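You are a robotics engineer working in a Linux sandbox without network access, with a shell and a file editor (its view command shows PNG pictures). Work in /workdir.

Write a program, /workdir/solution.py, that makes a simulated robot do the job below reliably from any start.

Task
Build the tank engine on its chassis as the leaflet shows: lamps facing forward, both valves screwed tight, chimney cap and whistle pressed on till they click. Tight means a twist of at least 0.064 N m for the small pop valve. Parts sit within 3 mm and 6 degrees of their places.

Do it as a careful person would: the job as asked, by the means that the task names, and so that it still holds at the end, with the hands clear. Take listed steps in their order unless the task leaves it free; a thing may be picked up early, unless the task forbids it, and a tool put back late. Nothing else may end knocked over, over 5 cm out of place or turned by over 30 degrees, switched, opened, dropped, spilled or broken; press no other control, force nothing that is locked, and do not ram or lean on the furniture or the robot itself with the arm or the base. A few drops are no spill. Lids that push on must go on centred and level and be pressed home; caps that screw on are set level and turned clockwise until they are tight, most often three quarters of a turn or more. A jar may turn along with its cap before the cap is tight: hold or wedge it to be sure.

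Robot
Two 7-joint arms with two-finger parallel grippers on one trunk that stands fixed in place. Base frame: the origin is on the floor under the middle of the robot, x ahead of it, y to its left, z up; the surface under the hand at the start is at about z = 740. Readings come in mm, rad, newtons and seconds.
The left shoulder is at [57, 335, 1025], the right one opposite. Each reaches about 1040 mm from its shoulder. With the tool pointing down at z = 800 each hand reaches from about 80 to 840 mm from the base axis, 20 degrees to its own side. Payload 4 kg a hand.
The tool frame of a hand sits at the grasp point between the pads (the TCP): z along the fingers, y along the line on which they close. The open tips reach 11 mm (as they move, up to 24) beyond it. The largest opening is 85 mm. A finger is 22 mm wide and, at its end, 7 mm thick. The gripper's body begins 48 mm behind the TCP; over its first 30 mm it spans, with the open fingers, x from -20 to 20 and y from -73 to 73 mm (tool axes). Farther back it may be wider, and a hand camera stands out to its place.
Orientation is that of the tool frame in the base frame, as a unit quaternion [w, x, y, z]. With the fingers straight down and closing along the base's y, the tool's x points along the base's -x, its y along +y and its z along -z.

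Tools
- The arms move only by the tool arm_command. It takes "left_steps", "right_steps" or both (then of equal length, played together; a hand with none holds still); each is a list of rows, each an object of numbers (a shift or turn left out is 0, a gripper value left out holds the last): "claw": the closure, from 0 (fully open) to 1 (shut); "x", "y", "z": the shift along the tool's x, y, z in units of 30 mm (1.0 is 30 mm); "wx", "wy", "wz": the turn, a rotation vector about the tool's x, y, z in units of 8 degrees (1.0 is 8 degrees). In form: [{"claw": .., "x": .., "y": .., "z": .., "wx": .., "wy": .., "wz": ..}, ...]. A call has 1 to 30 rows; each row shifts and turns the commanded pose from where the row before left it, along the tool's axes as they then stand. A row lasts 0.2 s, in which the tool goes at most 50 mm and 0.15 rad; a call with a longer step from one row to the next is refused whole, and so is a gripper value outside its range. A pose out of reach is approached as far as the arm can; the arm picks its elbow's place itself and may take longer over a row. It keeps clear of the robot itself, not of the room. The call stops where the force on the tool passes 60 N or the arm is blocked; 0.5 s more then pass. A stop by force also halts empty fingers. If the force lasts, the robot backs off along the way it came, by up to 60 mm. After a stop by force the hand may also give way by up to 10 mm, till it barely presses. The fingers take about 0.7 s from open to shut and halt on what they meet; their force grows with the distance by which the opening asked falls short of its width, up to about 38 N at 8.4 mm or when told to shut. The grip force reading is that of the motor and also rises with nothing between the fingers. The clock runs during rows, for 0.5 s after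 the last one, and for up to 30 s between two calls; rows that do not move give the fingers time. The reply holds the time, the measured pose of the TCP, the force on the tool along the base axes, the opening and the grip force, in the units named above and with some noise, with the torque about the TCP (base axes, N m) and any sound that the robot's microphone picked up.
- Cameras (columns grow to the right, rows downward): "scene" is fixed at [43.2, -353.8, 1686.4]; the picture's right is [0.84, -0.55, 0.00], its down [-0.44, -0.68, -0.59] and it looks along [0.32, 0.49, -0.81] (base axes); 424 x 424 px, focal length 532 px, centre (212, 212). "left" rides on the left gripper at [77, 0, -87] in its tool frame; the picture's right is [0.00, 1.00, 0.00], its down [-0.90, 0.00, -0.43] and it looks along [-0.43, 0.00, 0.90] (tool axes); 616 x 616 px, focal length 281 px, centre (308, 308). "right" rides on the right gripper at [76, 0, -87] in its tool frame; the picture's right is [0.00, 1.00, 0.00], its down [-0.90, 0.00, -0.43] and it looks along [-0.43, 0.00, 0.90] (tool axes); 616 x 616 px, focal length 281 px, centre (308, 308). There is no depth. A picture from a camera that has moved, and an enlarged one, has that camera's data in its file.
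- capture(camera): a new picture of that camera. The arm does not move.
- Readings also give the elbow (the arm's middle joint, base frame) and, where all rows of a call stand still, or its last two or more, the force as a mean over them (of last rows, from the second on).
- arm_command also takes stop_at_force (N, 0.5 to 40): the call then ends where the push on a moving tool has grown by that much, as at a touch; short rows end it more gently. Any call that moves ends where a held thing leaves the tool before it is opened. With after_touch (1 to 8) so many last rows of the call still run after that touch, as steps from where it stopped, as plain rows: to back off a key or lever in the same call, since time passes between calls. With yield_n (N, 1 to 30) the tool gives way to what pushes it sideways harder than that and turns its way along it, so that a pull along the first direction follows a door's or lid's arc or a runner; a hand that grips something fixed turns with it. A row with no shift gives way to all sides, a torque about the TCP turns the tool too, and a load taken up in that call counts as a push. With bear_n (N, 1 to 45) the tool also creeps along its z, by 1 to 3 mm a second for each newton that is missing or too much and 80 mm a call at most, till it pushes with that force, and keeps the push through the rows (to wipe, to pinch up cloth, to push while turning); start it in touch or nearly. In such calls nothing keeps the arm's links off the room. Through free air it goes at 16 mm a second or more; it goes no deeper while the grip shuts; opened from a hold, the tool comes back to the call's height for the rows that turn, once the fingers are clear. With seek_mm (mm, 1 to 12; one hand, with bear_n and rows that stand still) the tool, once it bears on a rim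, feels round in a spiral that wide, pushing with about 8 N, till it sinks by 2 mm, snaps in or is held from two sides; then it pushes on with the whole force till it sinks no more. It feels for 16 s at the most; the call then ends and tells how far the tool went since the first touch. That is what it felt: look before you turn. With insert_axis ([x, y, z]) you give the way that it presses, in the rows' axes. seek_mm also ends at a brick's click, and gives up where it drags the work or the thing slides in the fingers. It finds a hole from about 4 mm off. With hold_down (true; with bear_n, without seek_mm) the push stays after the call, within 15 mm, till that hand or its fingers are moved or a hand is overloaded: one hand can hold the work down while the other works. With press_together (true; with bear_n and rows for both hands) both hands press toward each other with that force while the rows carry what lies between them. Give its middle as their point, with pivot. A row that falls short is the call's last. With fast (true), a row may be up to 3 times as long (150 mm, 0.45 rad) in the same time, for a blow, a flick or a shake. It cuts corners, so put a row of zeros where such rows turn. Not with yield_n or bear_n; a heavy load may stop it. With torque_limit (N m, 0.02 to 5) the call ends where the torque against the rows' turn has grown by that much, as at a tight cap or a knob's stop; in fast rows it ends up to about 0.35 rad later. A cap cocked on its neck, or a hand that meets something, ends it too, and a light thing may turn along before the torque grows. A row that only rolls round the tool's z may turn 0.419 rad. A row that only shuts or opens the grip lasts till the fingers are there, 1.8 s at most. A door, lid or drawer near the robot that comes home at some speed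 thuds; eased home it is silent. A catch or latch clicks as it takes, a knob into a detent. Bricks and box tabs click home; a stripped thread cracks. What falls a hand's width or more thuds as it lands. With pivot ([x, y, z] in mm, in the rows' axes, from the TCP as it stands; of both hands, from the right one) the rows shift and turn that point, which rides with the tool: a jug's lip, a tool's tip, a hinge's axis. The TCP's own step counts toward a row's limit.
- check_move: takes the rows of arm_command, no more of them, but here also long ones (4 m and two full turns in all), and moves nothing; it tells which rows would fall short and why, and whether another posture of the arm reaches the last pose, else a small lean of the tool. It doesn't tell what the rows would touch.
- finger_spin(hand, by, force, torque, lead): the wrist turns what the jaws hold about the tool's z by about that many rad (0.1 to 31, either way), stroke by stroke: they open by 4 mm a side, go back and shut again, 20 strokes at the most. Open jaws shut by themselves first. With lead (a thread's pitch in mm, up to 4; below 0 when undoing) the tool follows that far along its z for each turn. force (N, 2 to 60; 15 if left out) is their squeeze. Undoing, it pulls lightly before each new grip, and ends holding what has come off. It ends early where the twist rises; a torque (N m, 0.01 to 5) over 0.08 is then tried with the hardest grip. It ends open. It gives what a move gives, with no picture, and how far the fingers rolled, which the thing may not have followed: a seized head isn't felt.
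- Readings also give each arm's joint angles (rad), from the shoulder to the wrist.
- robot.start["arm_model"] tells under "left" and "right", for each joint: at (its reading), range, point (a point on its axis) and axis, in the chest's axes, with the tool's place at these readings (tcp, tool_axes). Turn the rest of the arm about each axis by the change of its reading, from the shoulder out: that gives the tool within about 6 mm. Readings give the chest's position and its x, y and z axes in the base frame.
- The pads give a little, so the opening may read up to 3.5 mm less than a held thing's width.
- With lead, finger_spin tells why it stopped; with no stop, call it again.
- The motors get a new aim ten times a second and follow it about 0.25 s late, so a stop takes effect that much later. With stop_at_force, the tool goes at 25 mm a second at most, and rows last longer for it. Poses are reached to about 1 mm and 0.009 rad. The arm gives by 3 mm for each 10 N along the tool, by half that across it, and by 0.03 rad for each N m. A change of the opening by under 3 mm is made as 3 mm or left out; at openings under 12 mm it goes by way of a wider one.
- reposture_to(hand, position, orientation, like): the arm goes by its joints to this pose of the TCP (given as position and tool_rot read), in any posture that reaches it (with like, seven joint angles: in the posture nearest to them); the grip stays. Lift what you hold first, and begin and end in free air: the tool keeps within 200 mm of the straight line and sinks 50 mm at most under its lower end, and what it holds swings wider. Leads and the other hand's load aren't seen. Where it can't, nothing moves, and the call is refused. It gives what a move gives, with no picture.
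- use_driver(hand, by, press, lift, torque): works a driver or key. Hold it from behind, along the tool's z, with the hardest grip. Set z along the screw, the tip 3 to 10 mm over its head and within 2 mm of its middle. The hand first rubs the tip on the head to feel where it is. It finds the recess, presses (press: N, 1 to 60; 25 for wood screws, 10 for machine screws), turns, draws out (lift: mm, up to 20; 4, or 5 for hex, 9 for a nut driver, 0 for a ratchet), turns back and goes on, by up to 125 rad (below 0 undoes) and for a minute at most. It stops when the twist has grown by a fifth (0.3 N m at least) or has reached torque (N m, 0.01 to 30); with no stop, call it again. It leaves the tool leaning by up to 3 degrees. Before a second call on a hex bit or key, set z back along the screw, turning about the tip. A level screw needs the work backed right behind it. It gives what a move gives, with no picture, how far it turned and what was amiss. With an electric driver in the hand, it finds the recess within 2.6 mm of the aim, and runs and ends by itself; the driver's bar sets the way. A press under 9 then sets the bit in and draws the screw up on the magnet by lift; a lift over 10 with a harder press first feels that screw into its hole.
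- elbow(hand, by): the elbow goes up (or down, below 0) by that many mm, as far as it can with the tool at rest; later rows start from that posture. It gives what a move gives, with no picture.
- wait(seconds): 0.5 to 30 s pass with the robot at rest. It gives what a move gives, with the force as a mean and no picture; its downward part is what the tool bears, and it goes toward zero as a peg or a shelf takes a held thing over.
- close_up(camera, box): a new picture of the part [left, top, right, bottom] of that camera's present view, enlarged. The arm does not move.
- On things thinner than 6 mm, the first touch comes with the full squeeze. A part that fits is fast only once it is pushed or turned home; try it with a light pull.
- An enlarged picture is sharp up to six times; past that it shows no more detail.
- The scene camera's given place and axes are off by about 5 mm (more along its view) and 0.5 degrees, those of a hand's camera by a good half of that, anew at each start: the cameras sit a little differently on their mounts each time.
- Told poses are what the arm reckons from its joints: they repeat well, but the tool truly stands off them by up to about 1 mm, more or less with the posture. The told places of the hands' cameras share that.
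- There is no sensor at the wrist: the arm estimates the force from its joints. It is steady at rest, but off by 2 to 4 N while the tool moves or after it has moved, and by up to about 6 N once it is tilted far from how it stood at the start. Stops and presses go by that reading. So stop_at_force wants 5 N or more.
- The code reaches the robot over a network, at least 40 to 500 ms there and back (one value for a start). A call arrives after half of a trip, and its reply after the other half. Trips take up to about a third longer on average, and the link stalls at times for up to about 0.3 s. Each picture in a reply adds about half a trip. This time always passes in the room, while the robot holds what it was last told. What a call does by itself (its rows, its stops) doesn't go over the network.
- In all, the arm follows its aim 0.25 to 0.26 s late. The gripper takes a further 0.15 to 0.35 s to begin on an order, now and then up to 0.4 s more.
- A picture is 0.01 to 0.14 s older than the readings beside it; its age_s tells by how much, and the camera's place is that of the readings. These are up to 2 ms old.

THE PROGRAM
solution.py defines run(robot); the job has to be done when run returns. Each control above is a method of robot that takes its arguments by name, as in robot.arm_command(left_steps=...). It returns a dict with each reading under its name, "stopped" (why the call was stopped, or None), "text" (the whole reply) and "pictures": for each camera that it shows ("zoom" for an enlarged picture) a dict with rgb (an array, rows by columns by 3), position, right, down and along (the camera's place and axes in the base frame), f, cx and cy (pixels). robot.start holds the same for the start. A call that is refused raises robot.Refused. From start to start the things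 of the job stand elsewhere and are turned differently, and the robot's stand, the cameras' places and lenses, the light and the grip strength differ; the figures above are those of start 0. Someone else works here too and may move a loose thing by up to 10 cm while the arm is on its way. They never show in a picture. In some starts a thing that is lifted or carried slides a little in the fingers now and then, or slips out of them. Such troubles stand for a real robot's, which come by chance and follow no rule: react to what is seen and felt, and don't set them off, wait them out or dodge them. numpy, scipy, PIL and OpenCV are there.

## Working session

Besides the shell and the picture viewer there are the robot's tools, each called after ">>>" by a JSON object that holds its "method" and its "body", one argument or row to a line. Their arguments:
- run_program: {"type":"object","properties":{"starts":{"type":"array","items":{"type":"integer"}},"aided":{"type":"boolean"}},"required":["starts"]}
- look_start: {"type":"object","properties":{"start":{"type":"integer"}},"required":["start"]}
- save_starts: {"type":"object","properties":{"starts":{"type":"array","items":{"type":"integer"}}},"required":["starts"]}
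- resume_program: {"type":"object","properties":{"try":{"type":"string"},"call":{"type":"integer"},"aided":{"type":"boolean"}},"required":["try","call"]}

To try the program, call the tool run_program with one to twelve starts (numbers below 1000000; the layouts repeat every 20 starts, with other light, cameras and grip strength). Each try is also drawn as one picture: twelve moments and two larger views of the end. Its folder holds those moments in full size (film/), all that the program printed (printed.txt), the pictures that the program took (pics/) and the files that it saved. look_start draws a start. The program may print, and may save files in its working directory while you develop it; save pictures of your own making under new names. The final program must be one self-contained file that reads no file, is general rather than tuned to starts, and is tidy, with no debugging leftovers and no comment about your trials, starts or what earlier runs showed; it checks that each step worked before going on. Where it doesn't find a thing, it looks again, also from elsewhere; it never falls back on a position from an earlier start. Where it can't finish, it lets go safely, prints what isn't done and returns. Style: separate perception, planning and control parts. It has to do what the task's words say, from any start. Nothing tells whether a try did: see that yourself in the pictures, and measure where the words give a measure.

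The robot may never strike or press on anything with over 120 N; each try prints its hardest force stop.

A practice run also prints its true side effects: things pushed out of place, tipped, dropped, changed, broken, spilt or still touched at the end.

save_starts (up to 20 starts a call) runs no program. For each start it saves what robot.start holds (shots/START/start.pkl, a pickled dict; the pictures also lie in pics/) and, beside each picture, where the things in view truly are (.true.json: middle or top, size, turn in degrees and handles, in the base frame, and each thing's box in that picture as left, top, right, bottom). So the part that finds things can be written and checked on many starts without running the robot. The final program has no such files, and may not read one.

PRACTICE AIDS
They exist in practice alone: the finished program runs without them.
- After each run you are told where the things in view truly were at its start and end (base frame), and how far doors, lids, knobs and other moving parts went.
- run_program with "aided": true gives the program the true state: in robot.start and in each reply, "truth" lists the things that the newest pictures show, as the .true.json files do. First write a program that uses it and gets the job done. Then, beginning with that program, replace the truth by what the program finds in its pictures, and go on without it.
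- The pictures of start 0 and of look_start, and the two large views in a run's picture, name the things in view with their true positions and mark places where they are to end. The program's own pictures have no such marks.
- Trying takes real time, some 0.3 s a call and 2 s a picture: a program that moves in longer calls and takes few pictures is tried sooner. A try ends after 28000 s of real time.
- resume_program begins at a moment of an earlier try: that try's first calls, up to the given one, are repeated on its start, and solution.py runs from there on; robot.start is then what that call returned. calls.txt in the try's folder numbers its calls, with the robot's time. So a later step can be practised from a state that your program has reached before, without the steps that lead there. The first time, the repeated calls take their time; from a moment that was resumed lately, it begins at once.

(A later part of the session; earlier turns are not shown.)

```bash
cd /workdir && sed -n 1,420p src/d_planning.py
```

```text
# ======================================================================================
# Planning
# ======================================================================================

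SHOULDERS = {'left': np.array([57.0, 335.0, 1025.0]), 'right': np.array([57.0, -335.0, 1025.0])}
UPPER_ARM, FOREARM, WRIST_TO_TCP = 421.0, 314.0, 309.4
PARKED = {'left': (-0.84, 0.3, 0, 1.39, 0, 1.45), 'right': (-0.69, 0.11, 0, 1.64, 0, 1.39)}      # the first six joints, in rad
CAMERA_SPOT = np.array([77.0, 0.0, -87.0])
PLAY = 4.0          # room at each side of a part between the fingers when they are set to take or leave it
STOPOVER_COST, RIGHTING_COST, EASY, AWKWARD = 25.0, 90.0, 150.0, 260.0      # costs of moves
STRAY = 100.0       # how far someone else may move a loose thing
HOVER = 30.0        # a held part is measured this far above the first touch with its place


def arm_shape(side, tools):
    """For an array of tool poses: the reach to the wrist, the bend of the wrist and the roll of the last joint."""
    outward = 1 if side == 'left' else -1
    line = tools[..., :3, 3] - WRIST_TO_TCP * tools[..., :3, 2] - SHOULDERS[side]
    reach, way = np.linalg.norm(line, axis=-1), unit(line)
    along = np.minimum((reach ** 2 + UPPER_ARM ** 2 - FOREARM ** 2) / (2 * reach), UPPER_ARM - 1)
    swivel = np.radians(np.clip(14 - 0.5 * outward * np.degrees(np.arctan2(way[..., 1], way[..., 0])), 0, 45))[..., None]
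    across = unit(np.cross(Z, way))
    lift = np.cos(swivel) * np.cross(way, across) + np.sin(swivel) * outward * across
    forearm = unit(line - along[..., None] * way - np.sqrt(UPPER_ARM ** 2 - along ** 2)[..., None] * lift)
    x, y, z = np.moveaxis(np.einsum('...i,...ij->...j', forearm, tools[..., :3, :3]), -1, 0)
    return reach, np.degrees(np.arccos(np.clip(z, -1, 1))), np.degrees(np.arctan2(-y, x))


def strain(side, tools):
    """A cost for how awkward tool poses are for an arm; infinite where it surely cannot take them."""
    reach, bend, roll = arm_shape(side, tools)
    lean = np.degrees(np.arccos(np.clip(-tools[..., 2, 2], -1, 1)))
    spread = np.linalg.norm((tools[..., :3, 3] - WRIST_TO_TCP * tools[..., :3, 2] - SHOULDERS[side])[..., :2], axis=-1)
    cost = 0.15 * lean + 0.25 * np.maximum(lean - 45, 0) + 0.02 * abs(roll) + 0.5 * np.maximum(abs(roll) - 140, 0) \
        + 0.4 * np.maximum(reach - 670, 0) + 0.2 * np.maximum(350 - reach, 0) + 0.12 * np.maximum(300 - spread, 0) \
        + 1.0 * np.maximum(bend - 100, 0) + 1.0 * np.maximum(35 - bend, 0)
    beyond = (reach > 722) | (reach < 270) | (spread < 120) | (bend > 115) | (bend < 15) | (lean > 92) | (abs(roll) > 168)
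    return np.where(beyond, np.inf, cost)


class Chain:
    """The joints of an arm."""

    def __init__(self, model, chest):
        self.zero, self.limits, self.chest = np.array(model['at']), np.array(model['range']).T, chest
        self.joints = list(zip(np.array(model['axis']), np.array(model['point'])))
        self.tool = pose(np.array(model['tool_axes']), model['tcp'])

    def tools(self, angles):
        """The tool's pose for each row of joint angles."""
        result = self.chest
        for (axis, point), change in zip(self.joints, (angles - self.zero).T):
            turns = np.tile(np.eye(4), (len(change), 1, 1))
            turns[:, :3, :3] = Rotation.from_rotvec(change[:, None] * unit(axis)).as_matrix()
            result = result @ shift(*point) @ turns @ shift(*-point)
        return result @ self.tool


def way_by_joints(chain, start, end, heights, points, random):
    """Joint angles, short steps apart, that lead to the end with the hand high over everything and in front of the robot."""
    ways = []
    for spread in np.linspace(0, 1, 150):
        via = np.clip((start + end) / 2 + spread * random.normal(size=7) * [0.8, 0.6, 0.8, 0.6, 1, 1, 0], *chain.limits * 0.95)
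        path = np.concatenate([np.linspace(start, via, 13)[1:], np.linspace(via, end, 13)[1:]])
        tools, length = chain.tools(path), abs(via - start).max() + abs(end - via).max()
        spots = tools[:, :3, 3]
        outside = np.maximum(np.maximum((230, -800, 0) - spots, spots - (680, 850, 1550)), 0).sum(1)
        ways.append((3 * heights.lift_for(points, tools, 70).sum() + outside.sum() + 60 * length, path, length))
    _, path, length = min(ways, key=lambda way: way[0])
    stride = 12 if length < 1 else 6 if length < 2.4 else 4 if length < 4 else 3
    return path[stride - 1::stride]


def tool_pose(position, yaw, lean=0.0):
    """The tool pointing down, turned by yaw, and leaning about its y so that the camera comes over the TCP."""
    return shift(*position) @ turn(Z, yaw) @ DOWN @ turn(Y, -lean)


def viewpoint(spot, heading, slant, distance):
    """The tool pose at which the camera is so far from a spot and looks at it along the tool, slanting toward the heading."""
    return tool_pose(spot, heading, slant) @ shift(*(-CAMERA_SPOT - Z * distance))


def blend(start, end, fractions, long_way=False):
    """Poses between two: the tool's z swings straight, while it turns about the vertical the short or the long way."""
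    tilts = [rotation_vector(swing(-Z, T[:3, 2])[:3, :3]) for T in (start, end)]
    yaws = [yaw_of(swing(T[:3, 2], -Z) @ T @ DOWN) for T in (start, end)]
    change = (yaws[1] - yaws[0] + 180) % 360 - 180
    change -= 360 * np.sign(change) * long_way
    t = np.asarray(fractions, float)[:, None]
    turns = Rotation.from_rotvec(tilts[0] * (1 - t) + tilts[1] * t) * Rotation.from_rotvec(np.radians(yaws[0] + change * t) * Z)
    return np.array([pose(R @ DOWN[:3, :3], p) for R, p in zip(turns.as_matrix(), start[:3, 3] * (1 - t) + end[:3, 3] * t)])


@lru_cache(maxsize=None)
def hand_planes(inner, outer):
    """The planes of one finger's pieces and of the hand's body, as an array of pieces by six sides by (normal, offset)."""
    pieces, planes = hand_pieces(inner, outer), []
    for skin in pieces[:3] + pieces[6:]:
        mesh = Mesh(skin)
        planes.append(np.column_stack([mesh.normals, mesh.offsets])[[0, 4, 5, 6, 7, 8]])
    return np.array(planes, np.float32)


@lru_cache(maxsize=None)
def hand_mesh(inner, outer):
    return Mesh(*hand_pieces(inner, outer))


@lru_cache(maxsize=None)
def hand_corners(width):
    """The corners of the hand as it opens from a part of this width, each with a one appended."""
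    corners = hand_mesh(width, opening(width)).corners
    corners = corners[ConvexHull(corners).vertices]
    return np.column_stack([corners, np.ones(len(corners))])


def clearance(points, tool, inner, outer):
    """The room between the hand and the nearest of the points, up to 6 mm; below zero if one lies inside."""
    local = (points - tool[:3, 3].astype(np.float32)) @ tool[:3, :3].astype(np.float32)
    local[:, 1] = abs(local[:, 1])
    local = local[(local[:, 2] < 31) & (local[:, 1] < 80) & ((abs(local[:, 0]) < 26) | (local[:, 2] < -44))]
    if not len(local):
        return 6.0
    planes = hand_planes(inner, outer)
    gaps = planes[..., :3].reshape(-1, 3) @ local.T - planes[..., 3].reshape(-1, 1)
    return min(6.0, float(gaps.reshape(len(planes), 6, -1).max(1).min()))


def cloud(bodies, centre, overhangs=True):
    """Points on the bodies round a centre, closer together near it. What lies under an overhang counts as taken."""
    points = [np.zeros((0, 3))]
    for mesh, T in bodies:
        for spacing, low, high in [(2.0, 0, 55), (5.0, 55, 330)]:
            if np.linalg.norm(apply(T, mesh.middle) - centre) < mesh.radius + high and (mesh.radius < 230 or low):
                spots, faces = mesh.surface(spacing)
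                spots = apply(T, spots[mesh.normals[faces] @ T[2, :3] > -0.9])
                distance = np.linalg.norm(spots - centre, axis=1)
                points.append(spots[(distance < high) & ((distance >= low) | (mesh.radius >= 230))])
    points = np.concatenate(points)
    if overhangs and len(points):
        cells = np.floor(points[:, :2] / 3).astype(int) @ [1, 4096]
        order = np.argsort(-points[:, 2])
        tops = points[order[np.unique(cells[order], return_index=True)[1]]]
        points = np.concatenate([points] + [tops - Z * drop for drop in (15, 30, 45, 62, 80)])
    return points[points[:, 2] > centre[2] - 70].astype(np.float32)


class Scene:
    """What stands where."""

    def __init__(self):
        self.board = self.chassis = None
        self.things = []
        self.refused = []       # (side, tool pose) that turned out to be out of reach or of no use

    def bodies(self, *without):
        return [thing.body for thing in self.things if thing not in without]

    def known(self, *without):
        return [thing for thing in [self.board] + self.things if thing and not thing.lost and thing not in without]

    def loose(self, kind):
        return [thing for thing in self.known() if thing.kind is kind and thing.seat is None]

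    def missing(self):
        kinds = [thing.kind for thing in self.known()]
        return [kind for kind in (CHASSIS,) + LOOSE_KINDS for _ in range(kind.count - kinds.count(kind))]

    def open_seats(self, kind):
        return [seat for seat in LEAFLET if seat.kind is kind and self.holder(seat.on) and not self.holder(seat.name)]

    def seat_under(self, thing):
        """The open seat on which a loose thing stands, if any."""
        return next((seat for seat in self.open_seats(thing.kind) for up in (0, seat.drop)
                     if is_at(seat.kind, thing.pose, shift(z=up) @ self.place_of(seat))), None)

    def note(self, found):
        """Takes in a thing that has been found. It stands for the nearest lost one of its kind, if there is any."""
        lost = [thing for thing in self.things if thing.kind is found.kind and thing.lost]
        thing = min(lost, key=lambda thing: np.linalg.norm(thing.middle - found.middle), default=found)
        self.things += [] if lost else [found]
        self.shift(thing, found.pose)
        thing.lost, thing.fallen = False, thing.fallen or overturned(thing.kind, thing.pose)
        if self.seat_under(thing):
            self.put(thing, self.seat_under(thing))

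    def settle(self):
        """Lets lost things that were last known in mid-air come down."""
        for thing in [thing for thing in self.things if thing.lost]:
            corners = apply(thing.pose, thing.kind.mesh.corners)
            thing.pose = shift(z=-max((corners[:, 2] - self.terrain().at(corners)).min(), 0)) @ thing.pose

    def put(self, thing, seat):
        """Notes a part on its seat. One that is the same from both ends counts as facing forward, for what goes on it."""
        place = self.place_of(seat)
        thing.pose = place if thing.kind.folds else nearest_match(thing.kind, thing.pose, place)
        thing.seat, thing.fast = seat, seat.joint == 'loose'

    def seated_on(self, thing):
        return [other for other in self.things if other.seat and self.holder(other.seat.on) is thing]

    def lose(self, thing):
        """Notes that a thing is not where it was thought to be, and with it whatever was put on it."""
        for other in self.seated_on(thing) if thing is not self.chassis else ():
            self.lose(other)
        thing.lost, thing.fallen, thing.seat, thing.fast = True, thing.fallen or bool(thing.seat), None, False

    def shift(self, thing, T):
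        """Gives a thing a new pose; what is seated on it goes along."""
        change, thing.pose = T @ inverse(thing.pose), T
        for other in self.seated_on(thing):
            self.shift(other, change @ other.pose)

    def holder(self, name):
        """The thing that has been put on the seat of this name."""
        return self.chassis if name == 'chassis' else next((t for t in self.things if t.seat and t.seat.name == name), None)

    def place_of(self, seat):
        return self.holder(seat.on).pose @ shift(*seat.at)

    def inset(self, points):
        """How far points lie inside the board's outline."""
        if self.board is None:
            return np.full(points.shape[:-1], np.inf)
        local = (points[..., :2] - self.board.pose[:2, 3]) @ self.board.pose[:2, :2]
        return (BOARD.mesh.high[:2] - abs(local)).min(-1)

    def ground(self, points):
        return np.where(self.inset(points) > 0, BOARD_TOP, TABLE_TOP)

    def rim(self):
        """Points along the board's upper edge."""
        corners = apply(self.board.pose, rectangle(*BOARD.mesh.high))
        return np.concatenate([np.linspace(a, b, 400) for a, b in zip(corners, np.roll(corners, 1, 0))])

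    def heights(self, *without, margin=0):
        return HeightMap(self, self.bodies(*without), margin)

    def terrain(self):
        """The heights of what a fallen part may lie on."""
        return HeightMap(self, [thing.body for thing in self.known(self.board) if thing.kind is not CARD], 0, 0)

    def wary_heights(self, *without):
        """The heights with room for each loose thing to have been moved."""
        heights = self.heights(*without, margin=8)
        loose = [thing for kind in LOOSE_KINDS for thing in self.loose(kind) if thing not in without]
        for thing in loose:
            near = np.linalg.norm(heights.spots() - thing.middle[:2], axis=-1) < thing.kind.mesh.radius + STRAY
            heights.cells[near] = np.maximum(heights.cells[near], apply(thing.pose, thing.kind.mesh.corners)[:, 2].max())
        return heights


class HeightMap:
    """The height of whatever stands at or near each spot. Well off the board there are other people's things."""
    CELL, CORNER, SHAPE = 4.0, np.array([-200.0, -900.0]), (330, 480)

    def __init__(self, scene, bodies, margin, clutter=80):
        spots = self.spots()
        if scene.board is None:
            self.cells = np.full(self.SHAPE, TABLE_TOP + 200, np.float32)
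        else:
            beyond = abs(spots[..., 1] - scene.board.pose[1, 3]) - BOARD.mesh.high[1]
            self.cells = (scene.ground(spots) + np.where(beyond > 75, clutter, 0)).astype(np.float32)
        for mesh, T in bodies:
            points = apply(T, mesh.surface(4.0)[0])
            np.maximum.at(self.cells, self.index(points), points[:, 2])
        size = 2 * round(margin / self.CELL) + 3
        self.cells = cv2.dilate(self.cells, cv2.getStructuringElement(cv2.MORPH_ELLIPSE, (size, size)))

    def spots(self):
        return self.CORNER + self.CELL * (np.moveaxis(np.indices(self.SHAPE), 0, -1) + 0.5)

    def index(self, points):
        cells = np.clip((points[..., :2] - self.CORNER) / self.CELL, 0, np.array(self.SHAPE) - 1).astype(int)
        return cells[..., 0], cells[..., 1]

    def at(self, points):
        return self.cells[self.index(points)]

    def lift_for(self, points, tools, room):
        """How far each tool pose must rise for the points, given in the tool frame, to pass with so much room."""
        placed = np.einsum('nij,mj->nmi', tools[:, :3, :3], points) + tools[:, None, :3, 3]
        return np.maximum((self.at(placed) + room - placed[..., 2]).max(1), 0)


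def hand_points(gap):
    return hand_mesh(round(gap), round(gap)).surface(14.0)[0]


def levels_over(path, heights, points):
    """Heights for the poses of a way that clear everything in one arch without steep slopes."""
    level = path[:, 2, 3] + heights.lift_for(points, path, 16)
    top = level.argmax()
    level = np.concatenate([np.maximum.accumulate(level[:top]), np.maximum.accumulate(level[top:][::-1])[::-1]])
    return (level[None] - 0.7 * np.linalg.norm(path[:, None, :2, 3] - path[None, :, :2, 3], axis=2)).max(1)


def route(side, start, end, roll, heights, points):
    """Ways for the tool from start to end, as lists of legs: straight up, across over everything, straight down.

    They bow out forward where the wrist would come too near the shoulder.
    The way on which the last joint, now at `roll`, keeps further from its stops comes first. The other counts if it may be possible.
    """
    ways = []
    for long_way in (False, True):
        path = blend(start, end, np.linspace(0, 1, 41), long_way)
        path[:, 2, 3] = levels_over(path, heights, points)
        wrists = path[:, :3, 3] - WRIST_TO_TCP * path[:, :3, 2] - SHOULDERS[side]
        cramped = np.sqrt(np.maximum(320 ** 2 - wrists[:, 2] ** 2, 150 ** 2)) - np.linalg.norm(wrists[:, :2], axis=1)
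        if cramped[8:-8].max() > 0:
            path[:, 0, 3] += min(cramped[8:-8].max(), 200) * np.sin(np.linspace(0, np.pi, 41)) ** 0.7
            path[:, 2, 3] = levels_over(path, heights, points)
        rolls = np.unwrap(arm_shape(side, path)[2], period=360)
        rolls += 360 * round((roll - rolls[0]) / 360)
        ways.append((abs(rolls[-1]), [[path[0]], list(path[1:]), [end]]))
    ways.sort(key=lambda way: way[0])
    return [legs for final_roll, legs in ways if final_roll < 200 or legs is ways[0][1]]


Grips = namedtuple('Grips', 'poses widths costs')


@lru_cache(maxsize=None)
def grips(kind):
    """The ways to hold a part, as tool poses in its frame, with a cost for how poorly each holds."""
    found, heft = [], max(0.3, kind.mesh.radius / 120)
    for pinch in kind.pinches:
        axis, half = np.eye(3)[pinch.axis], np.array(pinch.half, float) * (1 - np.eye(3)[pinch.axis])
        ticks = [np.linspace(-h, h, int(min(h * 1.4, 40)) * 2 + 1) for h in half]
        patch = np.stack(np.meshgrid(*ticks), -1).reshape(-1, 3) + pinch.middle
        size = min(2 * np.linalg.norm(half), 16)
        signs = (1, -1) if kind.folds == 1 or pinch.axis == 2 else (1,)
        leans = [0] if kind.folds == 0 and pinch.axis == 2 else range(0, 360, 15)
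        for sign, lean in itertools.product(signs, leans):
            z = apply(turn(axis, lean), X if pinch.axis == 2 else -Z)
            axes = np.column_stack([np.cross(sign * axis, z), sign * axis, z])
            flat = (patch - pinch.middle) @ axes
            span = flat[:, 0].max() + 8
            for aside in np.linspace(-span, span, 2 * min(int(span / 2.5), 9) + 1):
                column = np.flatnonzero(abs(flat[:, 0] - aside) <= 10.5)
                for bite in (3, 4.5, 6, 7, 8, 10, 12.5, 15, 18, 22, 27) if len(column) else ():
                    tip = flat[column, 2].min() + bite
                    held = column[flat[column, 2] <= tip]
                    inset = np.minimum(tip - flat[held, 2], 11 - abs(flat[held, 0] - aside)).max()
                    extent = np.linalg.norm(np.ptp(flat[held], axis=0))
                    lever = (patch[held].mean(0) - kind.mesh.middle) * [1, 1, 0.15]
                    cost = pinch.penalty + 0.9 * max(size - extent, 0) + 1.4 * max(7 - inset, 0) ** 2 + heft * np.linalg.norm(lever) \
                        + 0.1 * abs(bite - 15) + 0.2 * max(abs(aside) - span + 16, 0) * (abs(aside) > 1)
                    origin = pinch.middle + axes @ [aside, 0, tip - finger_tip(pinch.width)]
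                    if inset >= 2.5:
                        found.append((pose(axes, origin), round(pinch.width, 1), cost))
    return Grips(*map(np.array, zip(*found)))


def spins(kind, step=15):
    """The turns about its z after which a part is as it was."""
    return np.array([turn(Z, angle) for angle in range(0, 360, 360 // kind.folds if kind.folds else step)])


def nearest_match(kind, T, place):
    """The pose that is as good as the place for this kind of part and needs the least turn from T."""
    if kind.folds == 0:
        return pose(swing(T[:3, 2], place[:3, 2])[:3, :3] @ T[:3, :3], place[:3, 3])
    return max(place @ spins(kind), key=lambda match: np.trace(match[:3, :3].T @ T[:3, :3]))


def close(T, other, shift_limit, turn_limit):
    error = difference(T, other)
    return np.linalg.norm(error[:3]) < shift_limit and math.degrees(np.linalg.norm(error[3:])) < turn_limit


def is_at(kind, T, place, shift_limit=3.0, turn_limit=5.0):
    return close(T, nearest_match(kind, T, place), shift_limit, turn_limit)


def opening(width, play=PLAY):
    return min(round(width + 2 * play, 1), FULL_GAP)


Hold = namedtuple('Hold', 'cost tool play')


class Site:
    """A pose at which a thing is to be taken or left, with what is in the hand's way there."""

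    def __init__(self, scene, thing, T, ignored=()):
        self.scene, self.thing, self.kind, self.ignored = scene, thing, thing.kind, ignored
        self.pose, self.poses = T, T @ spins(thing.kind)
        self.centre = apply(T, self.kind.mesh.middle)
        self.floors = {}

    @cached_property
    def others(self):
        rim = self.scene.rim()
        return np.concatenate([cloud(self.scene.bodies(self.thing, *self.ignored), self.centre),
                               rim[np.linalg.norm(rim - self.centre, axis=1) < 200].astype(np.float32)])

    @cached_property
    def own(self):
        return [cloud([(self.kind.mesh, self.pose)], self.centre, overhangs) for overhangs in (False, True)]

    def strain(self, side, tools):
        """How awkward tool poses are for an arm; infinitely so if they are turned much like one that has failed here."""
        failed = [tool[:3, :3] for other, tool in self.scene.refused
                  if other == side and np.linalg.norm(tool[:3, 3] - self.centre) < self.kind.mesh.radius + 35]
        alike = np.einsum('nij,mij->nm', tools[:, :3, :3], np.reshape(failed, (-1, 3, 3))) > 2.8
        return np.where(alike.any(1), np.inf, strain(side, tools))

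    def floor_costs(self, side):
        """For each grip and each turn of the part, the share of the cost that is quick to reckon."""
        if side not in self.floors:
            options = grips(self.kind)
            upward = np.einsum('sj,gjk->gsk', self.poses[:, 2], options.poses)
            lowest = np.zeros(upward.shape[:2])
            for width in np.unique(options.widths):
                rows = options.widths == width
                lowest[rows] = (upward[rows] @ hand_corners(width).T).min(-1)
```

```bash
cd /workdir && cat src/b_kit.py
```

```text
# ======================================================================================
# The kit and the hand
# ======================================================================================

WOOD, TABLE, GREEN, BLACK, BRASS, COPPER, WHITE, RED, GREY, STEEL, BEECH, BROWN, PAPER, ROUGH = range(14)  # ROUGH: no clean edges
ALONG_X = turn(Y, 90)
BOARD_TOP, TABLE_TOP, FOOTPLATE = 749.0, 739.0, 73.0

# Two opposite faces that the fingers can hold: the axis between them, their distance, and the
# middle and half size of the patch that the pads may touch. The penalty ranks the choices.
Pinch = namedtuple('Pinch', 'axis width middle half penalty', defaults=[0.0])


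@dataclass(frozen=True, eq=False)
class Kind:
    """A sort of part. Its frame has the origin in the middle of its foot and x toward the engine's front."""
    name: str
    mesh: Mesh
    pinches: tuple = ()
    folds: int = 1          # how often it repeats in a turn about z; 0 for a round part
    count: int = 1
    standing: bool = True   # whether it can stand upright on a flat surface


def chassis_mesh():
    def pad(x, y, half_x, half_y):
        rings = [rectangle(half_x - inset, half_y - inset, z) for inset, z in [(3.5, FOOTPLATE), (3.5, 76), (5.3, 80)]]
        return moved(shift(x, y), loft(rings + [rectangle(0, 0, 80)], [BLACK, GREY, WHITE], closed=False))

    pads = [pad(-145, 0, 22, 54), pad(-93, 0, 28, 54), pad(-42, 0, 20, 26), pad(84, 0, 9, 16), pad(126, 0, 22, 22)]
    for side in (-1, 1):
        pads += [pad(0, 42 * side, 62, 13), pad(116, 44 * side, 12, 9), pad(162, 42 * side, 7, 7)]
    buffers = [block(8, 7, 53, 67, ROUGH, x, y) for x in (-178, 178) for y in (-34, 34)]
    return Mesh(block(170.7, 55.9, 70, FOOTPLATE, BLACK), block(170, 53, 9, 70, ROUGH), block(186.5, 62, 0, 9, BROWN),
                *buffers, *pads)


def tank_mesh():
    profile = [(5.2, 13.48), (5.2, 13.5), (8.1, 13.5), (8.1, 13.48)]
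    lining = loft([rectangle(62 - inset, 20 - inset, z) for inset, z in profile], GREEN, closed=False)
    return Mesh(block(62, 12.8, 0, 40, GREEN, radius=1.2, socket=8), *[moved(shift(z=20) @ turn(X, a), lining) for a in (90, -90)],
                moved(shift(44), lathe([(6, 40), (6, 44.5), (4.8, 47), (0, 47)], BRASS)))


def boiler_mesh():
    profile, colours = [(0, -81.5)], []
    for band in (-80, -43, 1.4, 46.2, 80):
        profile += [(27.1, band - 1.6), (27.1, band + 1.6)]
        colours += [GREEN, BRASS]
    barrel = moved(shift(z=46) @ ALONG_X, lathe(profile + [(0, 81.5)], colours + [GREEN], 32))
    bush = lathe([(7.8, 70), (7.8, 82), (4.6, 82), (4.0, 81), (4.0, 74), (0, 74)], [COPPER] * 3 + [ROUGH] * 2)
    core = lathe([(17, 66), (17, 74), (9.9, 74), (9.9, 88), (7.8, 92), (0, 92)], [GREEN] * 2 + [COPPER] * 3)
    return Mesh(barrel, block(20, 26, 0, 42, GREEN, x=-61.5, socket=8), block(9, 16, 0, 26, BLACK, x=64.5, socket=8),
                moved(shift(-62.5), bush), moved(shift(-22.5), bush), moved(shift(26), core))


def smokebox_mesh():
    drum = lathe([(0, -24), (29, -24), (29, 23), (25.5, 23), (24.5, 24), (0, 28)], [BLACK] * 3 + [STEEL] * 2, 32)
    dart = lathe([(1.8, 26), (1.8, 33), (0, 33)], STEEL, 12)
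    peg = lathe([(13, 70), (13, 76), (6, 76), (6, 83.6), (4.6, 86), (0, 86)], [BLACK] * 2 + [STEEL] * 3)
    return Mesh(block(22, 22, 0, 30, BLACK, socket=8), *[moved(shift(z=46) @ ALONG_X, skin) for skin in (drum, dart)], peg)


def walls(half_x, half_y, height, floor):
    """A box with an open top, and without a floor if that is at zero."""
    profile = [(3, 8)] * (floor > 0) + [(3, 0), (0, 0), (0, height), (3, height), (3, floor)]
    return loft([rectangle(half_x - inset, half_y - inset, z) for inset, z in profile], GREEN, closed=floor > 0)


def cab_mesh():
    ring = lathe([(11, 28), (11, 28.6), (8.5, 28.6), (8.5, 28)], BRASS)
    pane = rectangle(14.7, 16.5, 0, 4)
    window = loft([pane * 0 + 50.9 * Z, pane + 50.9 * Z, pane + 54.1 * Z, pane * 0 + 54.1 * Z], [ROUGH, GREEN, ROUGH], closed=False)
    return Mesh(walls(28, 54, 88, 0), *[moved(turn(Z, a) @ shift(0, y, 70) @ ALONG_X, ring) for a in (0, 180) for y in (-36, 36)],
                *[moved(shift(z=62.5) @ turn(X, a), window) for a in (90, -90)])


def roof_mesh():
    arc = [(y, 18.9 - 9.2 * (y / 57) ** 2) for y in np.linspace(-57, 57, 9)]
    shell = loft([[(30, y, 8), (-30, y, 8), (-30, y, z), (30, y, z)] for y, z in arc], GREY)
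    spigot = lathe([(6.6, 18), (6.6, 19.9), (2.45, 19.9), (2.45, 26.9), (1.85, 27.7), (0, 27.7)], BRASS)
    return Mesh(shell, block(24.5, 50.5, 0, 8, ROUGH), block(12, 11, 17, 29, GREY, x=-10), moved(shift(20), spigot))


def lamp_mesh():
    knob = lathe([(2.7, 18.7), (2.7, 21), (4.5, 21.5), (2.5, 22.7), (0, 23.1)], BLACK, 12)
    lens = lathe([(5.5, 7), (5.5, 9), (4.3, 9), (2.6, 9.9), (0, 10.3)], [BRASS] * 2 + [RED] * 2)
    return Mesh(block(7.1, 7.1, 0.8, 18.7, WHITE, radius=1, socket=8), knob, moved(shift(z=11.2) @ ALONG_X, lens))


def turned_pinch(radius, z0, z1, penalty=0.0):
    return Pinch(1, 2 * radius, (0, 0, (z0 + z1) / 2), (0, 0, (z1 - z0) / 2), penalty)


def box_pinches(half_x, half_y, z0, z1, x=0.0, penalties=(0, 0, 12)):
    half = np.array([half_x, half_y, (z1 - z0) / 2])
    return tuple(Pinch(axis, 2 * half[axis], (x, 0, (z0 + z1) / 2), tuple(half), penalties[axis])
                 for axis in range(3) if half[axis] < 38 and penalties[axis] is not None)


def end_pinch(length, radius):
    return Pinch(2, length, (0, 0, length / 2), (radius, radius, 0), 14)


BOARD = Kind('board', Mesh(block(165, 400, 0, 9.98, WOOD), block(10, 55, 9.98, BOARD_TOP - TABLE_TOP, PAPER, x=-151)))
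CARD = Kind('leaflet', Mesh(moved(turn(Y, 30) @ shift(1), block(1, 211, 0, 301, PAPER))))
CHASSIS = Kind('chassis', chassis_mesh())
RACK = Kind('rack', Mesh(block(42.6, 13.1, 0, 10, BEECH), *[moved(shift(x), lathe([(4.7, 10.02), (0, 10.02)], BROWN))
                                                           for x in (-22.5, 22.5)]), folds=2)
TANK = Kind('side tank', tank_mesh(), box_pinches(62, 13, 0, 40, penalties=(None, 0, 12)), count=2)
BOILER = Kind('boiler', boiler_mesh(), (Pinch(1, 54, (-5, 0, 46), (22, 0, 0)), Pinch(0, 20, (26, 0, 82), (0, 0, 6), 25)))
SMOKEBOX = Kind('smokebox', smokebox_mesh(), (Pinch(1, 58, (0, 0, 46), (22, 0, 0)), Pinch(0, 50, (1, 0, 46), (0, 15, 15), 12)))
VALVE = Kind('valve', Mesh(lathe([(0, 0), (3, 0), (3.7, 0.7), (3.7, 8)], BRASS), rod(8.15, 8, 20.05, BRASS, 6),
                           lathe([(5.45, 20.05), (4.45, 23.15), (5.45, 29.05), (1.1, 29.05), (1.1, 33.05), (0, 33.05)], BRASS)),
             (turned_pinch(8.1, 8, 20), end_pinch(33, 1)), folds=0, count=2, standing=False)
LID = Kind('filler lid', Mesh(lathe([(0, 8), (6.5, 8), (6.5, 0), (8.95, 0), (8.95, 10), (7, 11.2), (3.5, 11.8), (0, 12)], BRASS)),
           (turned_pinch(9, 0, 10), end_pinch(12, 6)), folds=0, count=2)
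DOME = Kind('dome cover', Mesh(lathe([(0, 19), (10.5, 19), (10.5, 0), (17.05, 0), (17.05, 0.8), (14.45, 5.5), (14.45, 19.8),
                                      (13.7, 23.6), (11.7, 27), (8.5, 29.8), (4.5, 31.5), (0, 32.1)], BRASS)),
            (turned_pinch(14.5, 5, 20),), folds=0)
CHIMNEY = Kind('chimney', Mesh(lathe([(0, 11), (6.5, 11), (6.5, 0), (13.05, 0), (13.05, 0.4), (10.05, 5.3), (10.05, 29.9), (7, 29.9),
                                      (7, 34.8), (6, 36), (4.95, 36), (4.95, 24), (0, 24)], [ROUGH] * 2 + [BLACK] * 8 + [ROUGH] * 2)),
               (turned_pinch(10, 5, 30), end_pinch(36, 5)), folds=0)
CAP = Kind('chimney cap', Mesh(lathe([(7.2, 0), (10.15, 0), (10.15, 5.8), (12.55, 8.5), (10.05, 10.45), (10.05, 12.25), (7.2, 12.25),
                                      (7.2, 0)], COPPER)),
           (turned_pinch(12.5, 5, 11), end_pinch(12, 9)), folds=0)
BUNKER = Kind('bunker', Mesh(walls(22, 54, 50, 43)), box_pinches(22, 54, 0, 50), folds=2)
COAL = Kind('coal', Mesh(block(18.4, 50.4, 0, 6, BLACK), block(10, 35, 6, 19, ROUGH)),
            box_pinches(10, 35, 6, 19, penalties=(0, 10, None)) + box_pinches(18.4, 50.4, 0, 6, penalties=(10, None, None)), folds=2)
CAB = Kind('cab', cab_mesh(), box_pinches(28, 54, 0, 88), folds=2)
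ROOF = Kind('roof', roof_mesh(), box_pinches(12, 11, 19, 29, -10, (4, 0, None)) + box_pinches(30, 40, 8, 15, 0, (6, None, None)))
WHISTLE = Kind('whistle', Mesh(lathe([(0, 7), (2.75, 7), (2.75, 0), (6.45, 0), (6.45, 7.05), (3.5, 7.05), (3.5, 10), (6.1, 10),
                                      (6.1, 21.05), (3.55, 23.65), (1.5, 23.65), (1.5, 26.05), (0, 26.05)],
                                     [ROUGH] * 2 + [BRASS] * 10)),
               (turned_pinch(6.3, 1, 21), end_pinch(26, 1.5)), folds=0)
LAMP = Kind('lamp', lamp_mesh(),
            box_pinches(7, 7, 0, 19, penalties=(None, 0, None)) + (Pinch(0, 16, (1, 0, 11), (0, 5, 5), 8),), count=2)
SANDBOX = Kind('sandbox', Mesh(block(12.1, 9.1, 0.6, 18.7, GREEN, radius=1.2, socket=8),
                               lathe([(5, 18.7), (5, 21.5), (4.5, 22), (0, 22)], BRASS)),
               box_pinches(12, 9, 0, 19, penalties=(0, 0, None)), folds=2, count=2)
LOOSE_KINDS = (BOILER, CAB, BUNKER, TANK, SMOKEBOX, ROOF, COAL, RACK, CHIMNEY, DOME, SANDBOX, CAP, LAMP, VALVE, WHISTLE, LID)

# A place on the engine: what goes there, on which earlier place, where on it, over what depth the two engage, how the part
# is made fast, how far short of home the fingers may have to let it go, and how far forward it keeps to pass its neighbour.
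Seat = namedtuple('Seat', 'name kind on at depth joint drop berth', defaults=['loose', 0.0, 0.0])
CROWNS = {CAP: 10.5, WHISTLE: 21.3}     # the heights at which the fingertips bear on the parts that click
LEAFLET = (
    Seat('left side tank', TANK, 'chassis', (0, 42, FOOTPLATE), 7),
    Seat('right side tank', TANK, 'chassis', (0, -42, FOOTPLATE), 7),
    Seat('boiler', BOILER, 'chassis', (19.5, 0, FOOTPLATE), 7, drop=5.0),
    Seat('smokebox', SMOKEBOX, 'chassis', (126, 0, FOOTPLATE), 7, berth=3.0),
    Seat('rear valve', VALVE, 'boiler', (-62.5, 0, 74), 8, 'screw', 4.2),
    Seat('front valve', VALVE, 'boiler', (-22.5, 0, 74), 8, 'screw', 4.2),
    Seat('left filler lid', LID, 'left side tank', (44, 0, 40), 7),
    Seat('right filler lid', LID, 'right side tank', (44, 0, 40), 7),
    Seat('dome cover', DOME, 'boiler', (26, 0, 74), 18),
    Seat('chimney', CHIMNEY, 'smokebox', (0, 0, 76), 10),
    Seat('chimney cap', CAP, 'chimney', (0, 0, 30), 6, 'click'),
    Seat('bunker', BUNKER, 'chassis', (-145, 0, FOOTPLATE), 7),
    Seat('coal', COAL, 'bunker', (0, 0, 43), 7),
    Seat('cab', CAB, 'chassis', (-93, 0, FOOTPLATE), 7),
    Seat('roof', ROOF, 'cab', (0, 0, 80), 8),
    Seat('whistle', WHISTLE, 'roof', (20, 0, 19.9), 8, 'click'),
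    Seat('left lamp', LAMP, 'chassis', (162, 42, FOOTPLATE), 7),
    Seat('right lamp', LAMP, 'chassis', (162, -42, FOOTPLATE), 7),
    Seat('left sandbox', SANDBOX, 'chassis', (116, 44, FOOTPLATE), 7),
    Seat('right sandbox', SANDBOX, 'chassis', (116, -44, FOOTPLATE), 7),
)

FULL_GAP = 85.0
VALVE_FLATS = 14.1
DOWN = pose(np.diag([-1.0, 1.0, -1.0]))


def finger_tip(gap):
    """How far the fingers reach beyond the TCP at this opening."""
    return math.sqrt(57.5 ** 2 - (gap / 2 - 5.7) ** 2) - 33


@lru_cache(maxsize=None)
def hand_pieces(inner, outer):
    """The hand as six-sided convex pieces in the tool frame, its fingers swept from one opening to the other."""
    def piece(*sections):
        return loft([[(x1, y1, z), (x0, y1, z), (x0, y0, z), (x1, y0, z)] for z, x0, x1, y0, y1 in sections], BLACK)

    a, b, tip, high = inner / 2, outer / 2, max(finger_tip(inner), finger_tip(outer)), finger_tip(outer)
    finger = [piece((high - 38, -11, 11, a, b + 7.5), (tip, -11, 11, a, b + 7.5)),
              piece((high - 45, -13.5, 13.5, a + 1, b + 31), (high - 3, -7.5, 7.5, a + 6, b + 13.5)),
              piece((-80, -19.5, 19.5, 6, 72), (tip - 39, -19.5, 19.5, a + 0.5, b + 30))]
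    body = [piece((-80, -38, 38, -42, 42), (-50, -21, 21, -17, 17)), piece((-360, -47, 47, -47, 47), (-80, -38, 38, -44, 44)),
            piece((-112, -62, -30, -22, 22), (-68, -62, -30, -22, 22)), piece((-180, 30, 88, -47, 47), (-143, 30, 88, -47, 47))]
    camera = piece((-125, 40, 103, -17, 17), (-78, 60, 96, -17, 17))
    return finger + [moved(turn(Z, 180), skin) for skin in finger] + body + [camera]


@lru_cache(maxsize=None)
def finger_mesh(gap):
    """The part of the hand that its own camera sees."""
    return Mesh(*hand_pieces(gap, gap)[:8])


@dataclass(eq=False)
class Thing:
    kind: Kind
    pose: np.ndarray
    seat: Seat = None       # where on the engine it has been put
    fast: bool = False      # whether it has been seen or felt to be home there
    lost: bool = False      # whether it has failed to show at this pose
    stopovers: int = 0      # how often it has been set down on its way
    presses: int = 0        # how often it has been pressed down to its seat
    fallen: bool = False    # whether it may have tumbled since it was laid out

    @property
    def middle(self):
        return apply(self.pose, self.kind.mesh.middle)

    @property
    def body(self):
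        return self.kind.mesh, self.pose
```

```bash
cd /workdir && sed -n 420,660p src/d_planning.py
```

```text
                lowest[rows] = (upward[rows] @ hand_corners(width).T).min(-1)
            ground = TABLE_TOP if self.scene.inset(self.centre) < 50 else BOARD_TOP
            rows, columns = np.nonzero((upward[..., 2] < 0.035) & (lowest > ground + 0.9))
            tools = self.poses[columns] @ options.poses[rows]
            slant = np.degrees(np.arccos(tools[:, 2, :3] @ unit(CAMERA_SPOT - 20 * Z)))
            self.floors[side] = np.full(lowest.shape, np.inf)
            self.floors[side][rows, columns] = self.strain(side, tools) + 0.7 * np.maximum(slant - 58, 0)
        return self.floors[side]

    def blind(self, tool):
        """Whether something stands between the camera, raised for a look, and the part's foot."""
        eye, foot = apply(tool, CAMERA_SPOT) + Z * (HOVER + 8), self.centre - Z * 0.2 * self.kind.mesh.high[2]
        way, offsets = unit(eye - foot), self.others[::3] - foot
        along = offsets @ way
        beside = np.linalg.norm(offsets - along[:, None] * way, axis=1)
        return bool(((beside < 5) & (along > self.kind.mesh.radius * 0.7) & (along < np.linalg.norm(eye - foot))
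                     & (np.linalg.norm(offsets[:, :2], axis=1) > 14)).any())

    def headroom(self, tool, width):
        """The room between the hand and the board or the table."""
        corners = hand_corners(width) @ tool[:3].T
        return (corners[:, 2] - self.scene.ground(corners)).min()

    def best_hold(self, grip, width, floor, limit=np.inf):
        """The cheapest turn of the part for this grip, or None."""
        best = None
        for index in np.argsort(floor):
            if floor[index] >= limit:
                break
            tool = self.poses[index] @ grip
            headroom = self.headroom(tool, width)
            for play, extra in [(PLAY, 0), (2.5, 4)] if headroom > 0.9 else ():
                room = clearance(self.others, tool, width, opening(width, play))
                cost = floor[index] + extra + 3.5 * max(4.5 - room, 0) ** 1.5 + 3 * max(2.5 - headroom, 0)
                if room > 0.7 and cost < limit and clearance(self.own[1], tool, *[opening(width, play)] * 2) > 0.7:
                    cost += 12 * self.blind(tool)
                    if cost < limit:
                        best, limit = Hold(cost, tool, play), cost
                if room > 3 or room < -2:
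                    break
        return best

    def fits(self, grip, width):
        """Whether the shut fingers meet the part with their pads alone."""
        return clearance(self.own[0], self.pose @ grip, width + 1.5, width + 1.5) > -0.1


Move = namedtuple('Move', 'cost thing side width take leave target')


def lower_bounds(source, target, side):
    return grips(source.kind).costs + source.floor_costs(side).min(1) + target.floor_costs(side).min(1)


def best_move(source, target, limit, budget=1200):
    """The cheapest way for one of the arms to take a part at one site and leave it at another, or None."""
    options, best = grips(source.kind), None
    queue = [(bound, side, i) for side in SHOULDERS for i, bound in enumerate(lower_bounds(source, target, side)) if bound < limit]
    queue.sort()
    thinned = queue[:budget // 2] + queue[budget // 2::max(1, 2 * len(queue) // budget)]
    for bound, side, i in thinned:
        if bound >= limit - 1:
            break
        grip, width = options.poses[i], options.widths[i]
        here, there = source.floor_costs(side)[i], target.floor_costs(side)[i]
        take = source.best_hold(grip, width, here, limit - options.costs[i] - there.min())
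        leave = take and source.fits(grip, width) and target.best_hold(grip, width, there, limit - options.costs[i] - take.cost)
        if leave:
            limit = options.costs[i] + take.cost + leave.cost
            best = Move(limit, source.thing, side, width, take, leave, target)
    return best


class Floor:
    """The room on the board for setting a thing down."""

    def __init__(self, scene, thing):
        self.scene, self.thing, heights = scene, thing, scene.heights(thing)
        room = cv2.distanceTransform((heights.cells < BOARD_TOP + 1).astype(np.uint8), cv2.DIST_L2, 5) * heights.CELL
        inset = scene.inset(heights.spots())
        window = np.ix_((inset > -8).any(1), (inset > -8).any(0))
        self.spots = heights.spots()[window]
        self.ease = np.where((room > 8) & (inset > 8), np.minimum(room, 60) + np.minimum(inset, 25), -1e3)[window]
        self.detour = sum(np.linalg.norm(self.spots - other.middle[:2], axis=-1) for other in (thing, scene.chassis))

    def best_spots(self, T, count):
        """For the thing in this pose over the origin: the roomiest spots, well apart and not far out of its way, with their worth."""
        outline = np.round(apply(T, self.thing.kind.mesh.corners)[:, 1::-1] / HeightMap.CELL).astype(np.int32)
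        half, found = abs(outline).max(), []
        footprint = cv2.fillConvexPoly(np.zeros((2 * half + 1,) * 2, np.uint8), cv2.convexHull(outline + half), 1)
        worth = cv2.erode(self.ease, footprint) - 0.03 * self.detour
        while len(found) < count and worth.max() > -500:
            found.append((worth.max(), self.spots[np.unravel_index(worth.argmax(), worth.shape)]))
            worth[np.linalg.norm(self.spots - found[-1][1], axis=-1) < 90] = -1e3
        return found

    def sites(self, R, count):
        """Sites for the thing turned like this and then about the vertical, the roomiest first."""
        kind = self.thing.kind
        T = pose(R, -R @ kind.mesh.middle)
        T[2, 3] -= footing(kind, T)
        span = 360 if R[2, 2] < 0.999 else 360 // kind.folds if kind.folds else 1
        poses = [(worth, shift(*spot, BOARD_TOP) @ turn(Z, yaw) @ T) for yaw in range(0, span, 45)
                 for worth, spot in self.best_spots(turn(Z, yaw) @ T, count)]
        return [Site(self.scene, self.thing, U) for _, U in sorted(poses, key=lambda pair: -pair[0])]


def stopovers(scene, thing):
    """Sites at which a thing could be set down on its way: upright, or lying as it does or on another side."""
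    floor, upright = Floor(scene, thing), thing.kind.standing and thing.pose[2, 2] > 0.8
    return [site for R in ([np.eye(3)] if upright else rests(thing.kind)) if R[2, 2] > -0.5 for site in floor.sites(R, 3)]


def move_toward(scene, seat, things, limit):
    """The cheapest move of one of these parts to a seat or to a stopover on its way there, or None."""
    best = None
    pairs = [(Site(scene, thing, thing.pose), Site(scene, thing, shift(z=seat.drop) @ scene.place_of(seat))) for thing in things]
    for source, target in pairs:
        move = best_move(source, target, limit)
        if move:
            best, limit = move, move.cost
    for source, target in pairs if limit > STOPOVER_COST + 20 else ():
        bounds = [(sum(min(lower_bounds(a, b, side).min() for side in SHOULDERS) for a, b in [(source, site), (site, target)]), site)
                  for site in stopovers(scene, source.thing)]
        for bound, site in sorted(bounds, key=lambda pair: pair[0])[:8]:
            toll = STOPOVER_COST * (1 + source.thing.stopovers)
            second = bound + toll < limit and best_move(site, target, limit - toll, 400)
            first = second and best_move(source, site, limit - toll - second.cost, 800)
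            if first:
                best, limit = first, first.cost + second.cost + toll
    return best


def turns_left(kind, up):
    """How often a part that lies with this one of its own directions upward has to be turned over before it stands."""
    one_grip = kind.folds == 0 or any(pinch.axis < 2 and abs(up[pinch.axis]) < 0.7 for pinch in kind.pinches)
    return 0 if up[2] > 0.7 else 1 if up[2] > -0.7 and one_grip else 2


def teetering(kind, R):
    """Turns from which a part, once let go, drops back to this rest: the rest tilted over each of its edges."""
    size = kind.mesh.high - kind.mesh.low
    axes = [Y, -Y] if kind.folds == 0 else [X, -X, Y, -Y]
    limits = [math.degrees(math.atan2(abs(np.cross(axis, Z) @ R) @ size, abs(R[2]) @ size)) for axis in axes]
    return [turn(axis, 0.6 * limit)[:3, :3] @ R for axis, limit in zip(axes, limits)]


def righting_move(scene, thing):
    """A move that gets a thing out into the open and, as far as it can, nearer to standing upright; or None."""
    kind, source, best, limit = thing.kind, Site(scene, thing, thing.pose), None, 2 * AWKWARD
    ups = thing.pose[2, :3] @ spins(kind)[:, :3, :3]
    now = max(rests(kind), key=lambda R: (ups @ R[2]).max())
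    turns = [(now, RIGHTING_COST * turns_left(kind, now[2]))]
    for R in rests(kind):
        if turns_left(kind, R[2]) < turns_left(kind, now[2]):
            toll = RIGHTING_COST * turns_left(kind, R[2])
            nearer = [tilted for tilted in teetering(kind, R) if (ups @ tilted[2]).max() > (ups @ R[2]).max() + 0.05]
            turns += [(R, toll)] + [(tilted, toll + 15) for tilted in nearer]
    floor, tried = Floor(scene, thing), Counter()
    sites = [(toll + min(lower_bounds(source, site, side).min() for side in SHOULDERS), toll, site)
             for R, toll in turns for site in floor.sites(R, 2)]
    for bound, toll, site in sorted(sites, key=lambda entry: entry[0]):
        tried[toll] += 1
        move = bound < limit and tried[toll] < 9 and best_move(source, site, min(limit - toll, AWKWARD), 600)
        if move:
            best, limit = move, move.cost + toll
    return best


def gap_between(first, second):
    skins = [apply(thing.pose, thing.kind.mesh.surface(6.0)[0]) for thing in (first, second)]
    return cKDTree(skins[0]).query(skins[1])[0].min()


def clearing_move(scene, things):
    """A move that takes a close neighbour of one of these things out of the way, or None."""
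    neighbours = [other for kind in LOOSE_KINDS if kind.pinches for other in scene.loose(kind) if other.stopovers < 2]
    pairs = [(gap_between(thing, other), other) for thing in things for other in neighbours if other is not thing]
    for gap, other in sorted(pairs, key=lambda pair: pair[0])[:3]:
        source = Site(scene, other, other.pose)
        moves = [best_move(source, site, EASY, 300) for site in stopovers(scene, other)[:6 if gap < 45 else 0]]
        if any(moves):
            return min(filter(None, moves), key=lambda move: move.cost)
    return None


def next_move(scene, seat):
    """The next move toward filling a seat, or None. A part that has tumbled is stood up first."""
    things = sorted(scene.loose(seat.kind), key=lambda thing: thing.stopovers)
    tumbled = [thing for thing in things if overturned(thing.kind, thing.pose)]
    ready = [thing for thing in things if thing not in tumbled]

    def righting(parts):
        return next(filter(None, (righting_move(scene, thing) for thing in parts)), None)

    return move_toward(scene, seat, ready, EASY) or righting(tumbled) or move_toward(scene, seat, things, AWKWARD) \
        or righting(ready) or clearing_move(scene, things)


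Push = namedtuple('Push', 'worth thing side start way')


def ways_out(site, skin):
    """The level shifts that give a thing more room without running it into anything or off its ground, each with its worth."""
    scene, lengths, found = site.scene, np.arange(0, 51, 5), []
    walls = cKDTree(site.others[site.others[:, 2] > skin[:, 2].min() + 2])
    for heading in range(0, 360, 15):
        ways = lengths[:, None] * apply(turn(Z, heading), X)
        gaps, ends = walls.query(skin + ways[:, None], distance_upper_bound=20)[0], site.centre + ways
        touches, rooms = (gaps < 1.5).sum(1), np.minimum(gaps.min(1), 20)
        free = (touches <= touches[0] + 2) & (scene.ground(ends) == scene.ground(site.centre)) \
            & (scene.inset(ends) > min(scene.inset(site.centre), 30) - 20)
        worths = np.where(np.minimum.accumulate(free), rooms - rooms[0] - 0.1 * lengths, 0)
        found += [(worths.max(), ways[worths.argmax()])] * int(worths.max() > 3)
    return found


def best_push(scene, thing):
    """The best push with the shut fingertips that gets a thing out of a tight spot, or None."""
    site, mesh, pushes = Site(scene, thing, thing.pose), thing.kind.mesh, []
    skin = apply(thing.pose, mesh.surface(3.0 if mesh.radius < 35 else 6.0)[0])
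    tips = hand_mesh(0, 0).surface(4.0)[0]
    tips, height = tips[tips[:, 2] > finger_tip(0) - np.ptp(skin[:, 2])], skin[:, 2].min() + 2.5 + finger_tip(0)
    for worth, way in ways_out(site, skin):
        ahead, heading = unit(way), math.degrees(math.atan2(way[1], way[0]))
        for angle, aside in itertools.product((0, 90, 180, 270), (-6, -3, 0, 3, 6)):
            tool = tool_pose([*site.centre[:2], height] + aside * np.cross(Z, ahead), heading + angle)
            start = shift(*ahead * ((skin @ ahead).min() - (apply(tool, tips) @ ahead).max() - 3)) @ tool
            path = [shift(*share * (way + 5 * ahead)) @ start for share in np.linspace(0, 1, 6)]
            room = min(min(clearance(site.others, T, 0, 0), 2 * site.headroom(T, 0)) for T in path)
            for side in SHOULDERS if room > 1.5 else ():
                cost = 0.3 * abs(aside) + 0.2 * site.strain(side, start[None])[0]
                pushes.append(Push(worth + 2 * min(room, 4) - cost, thing, side, start, way + 5 * ahead))
    return max((push for push in pushes if np.isfinite(push.worth)), key=lambda push: push.worth, default=None)
```

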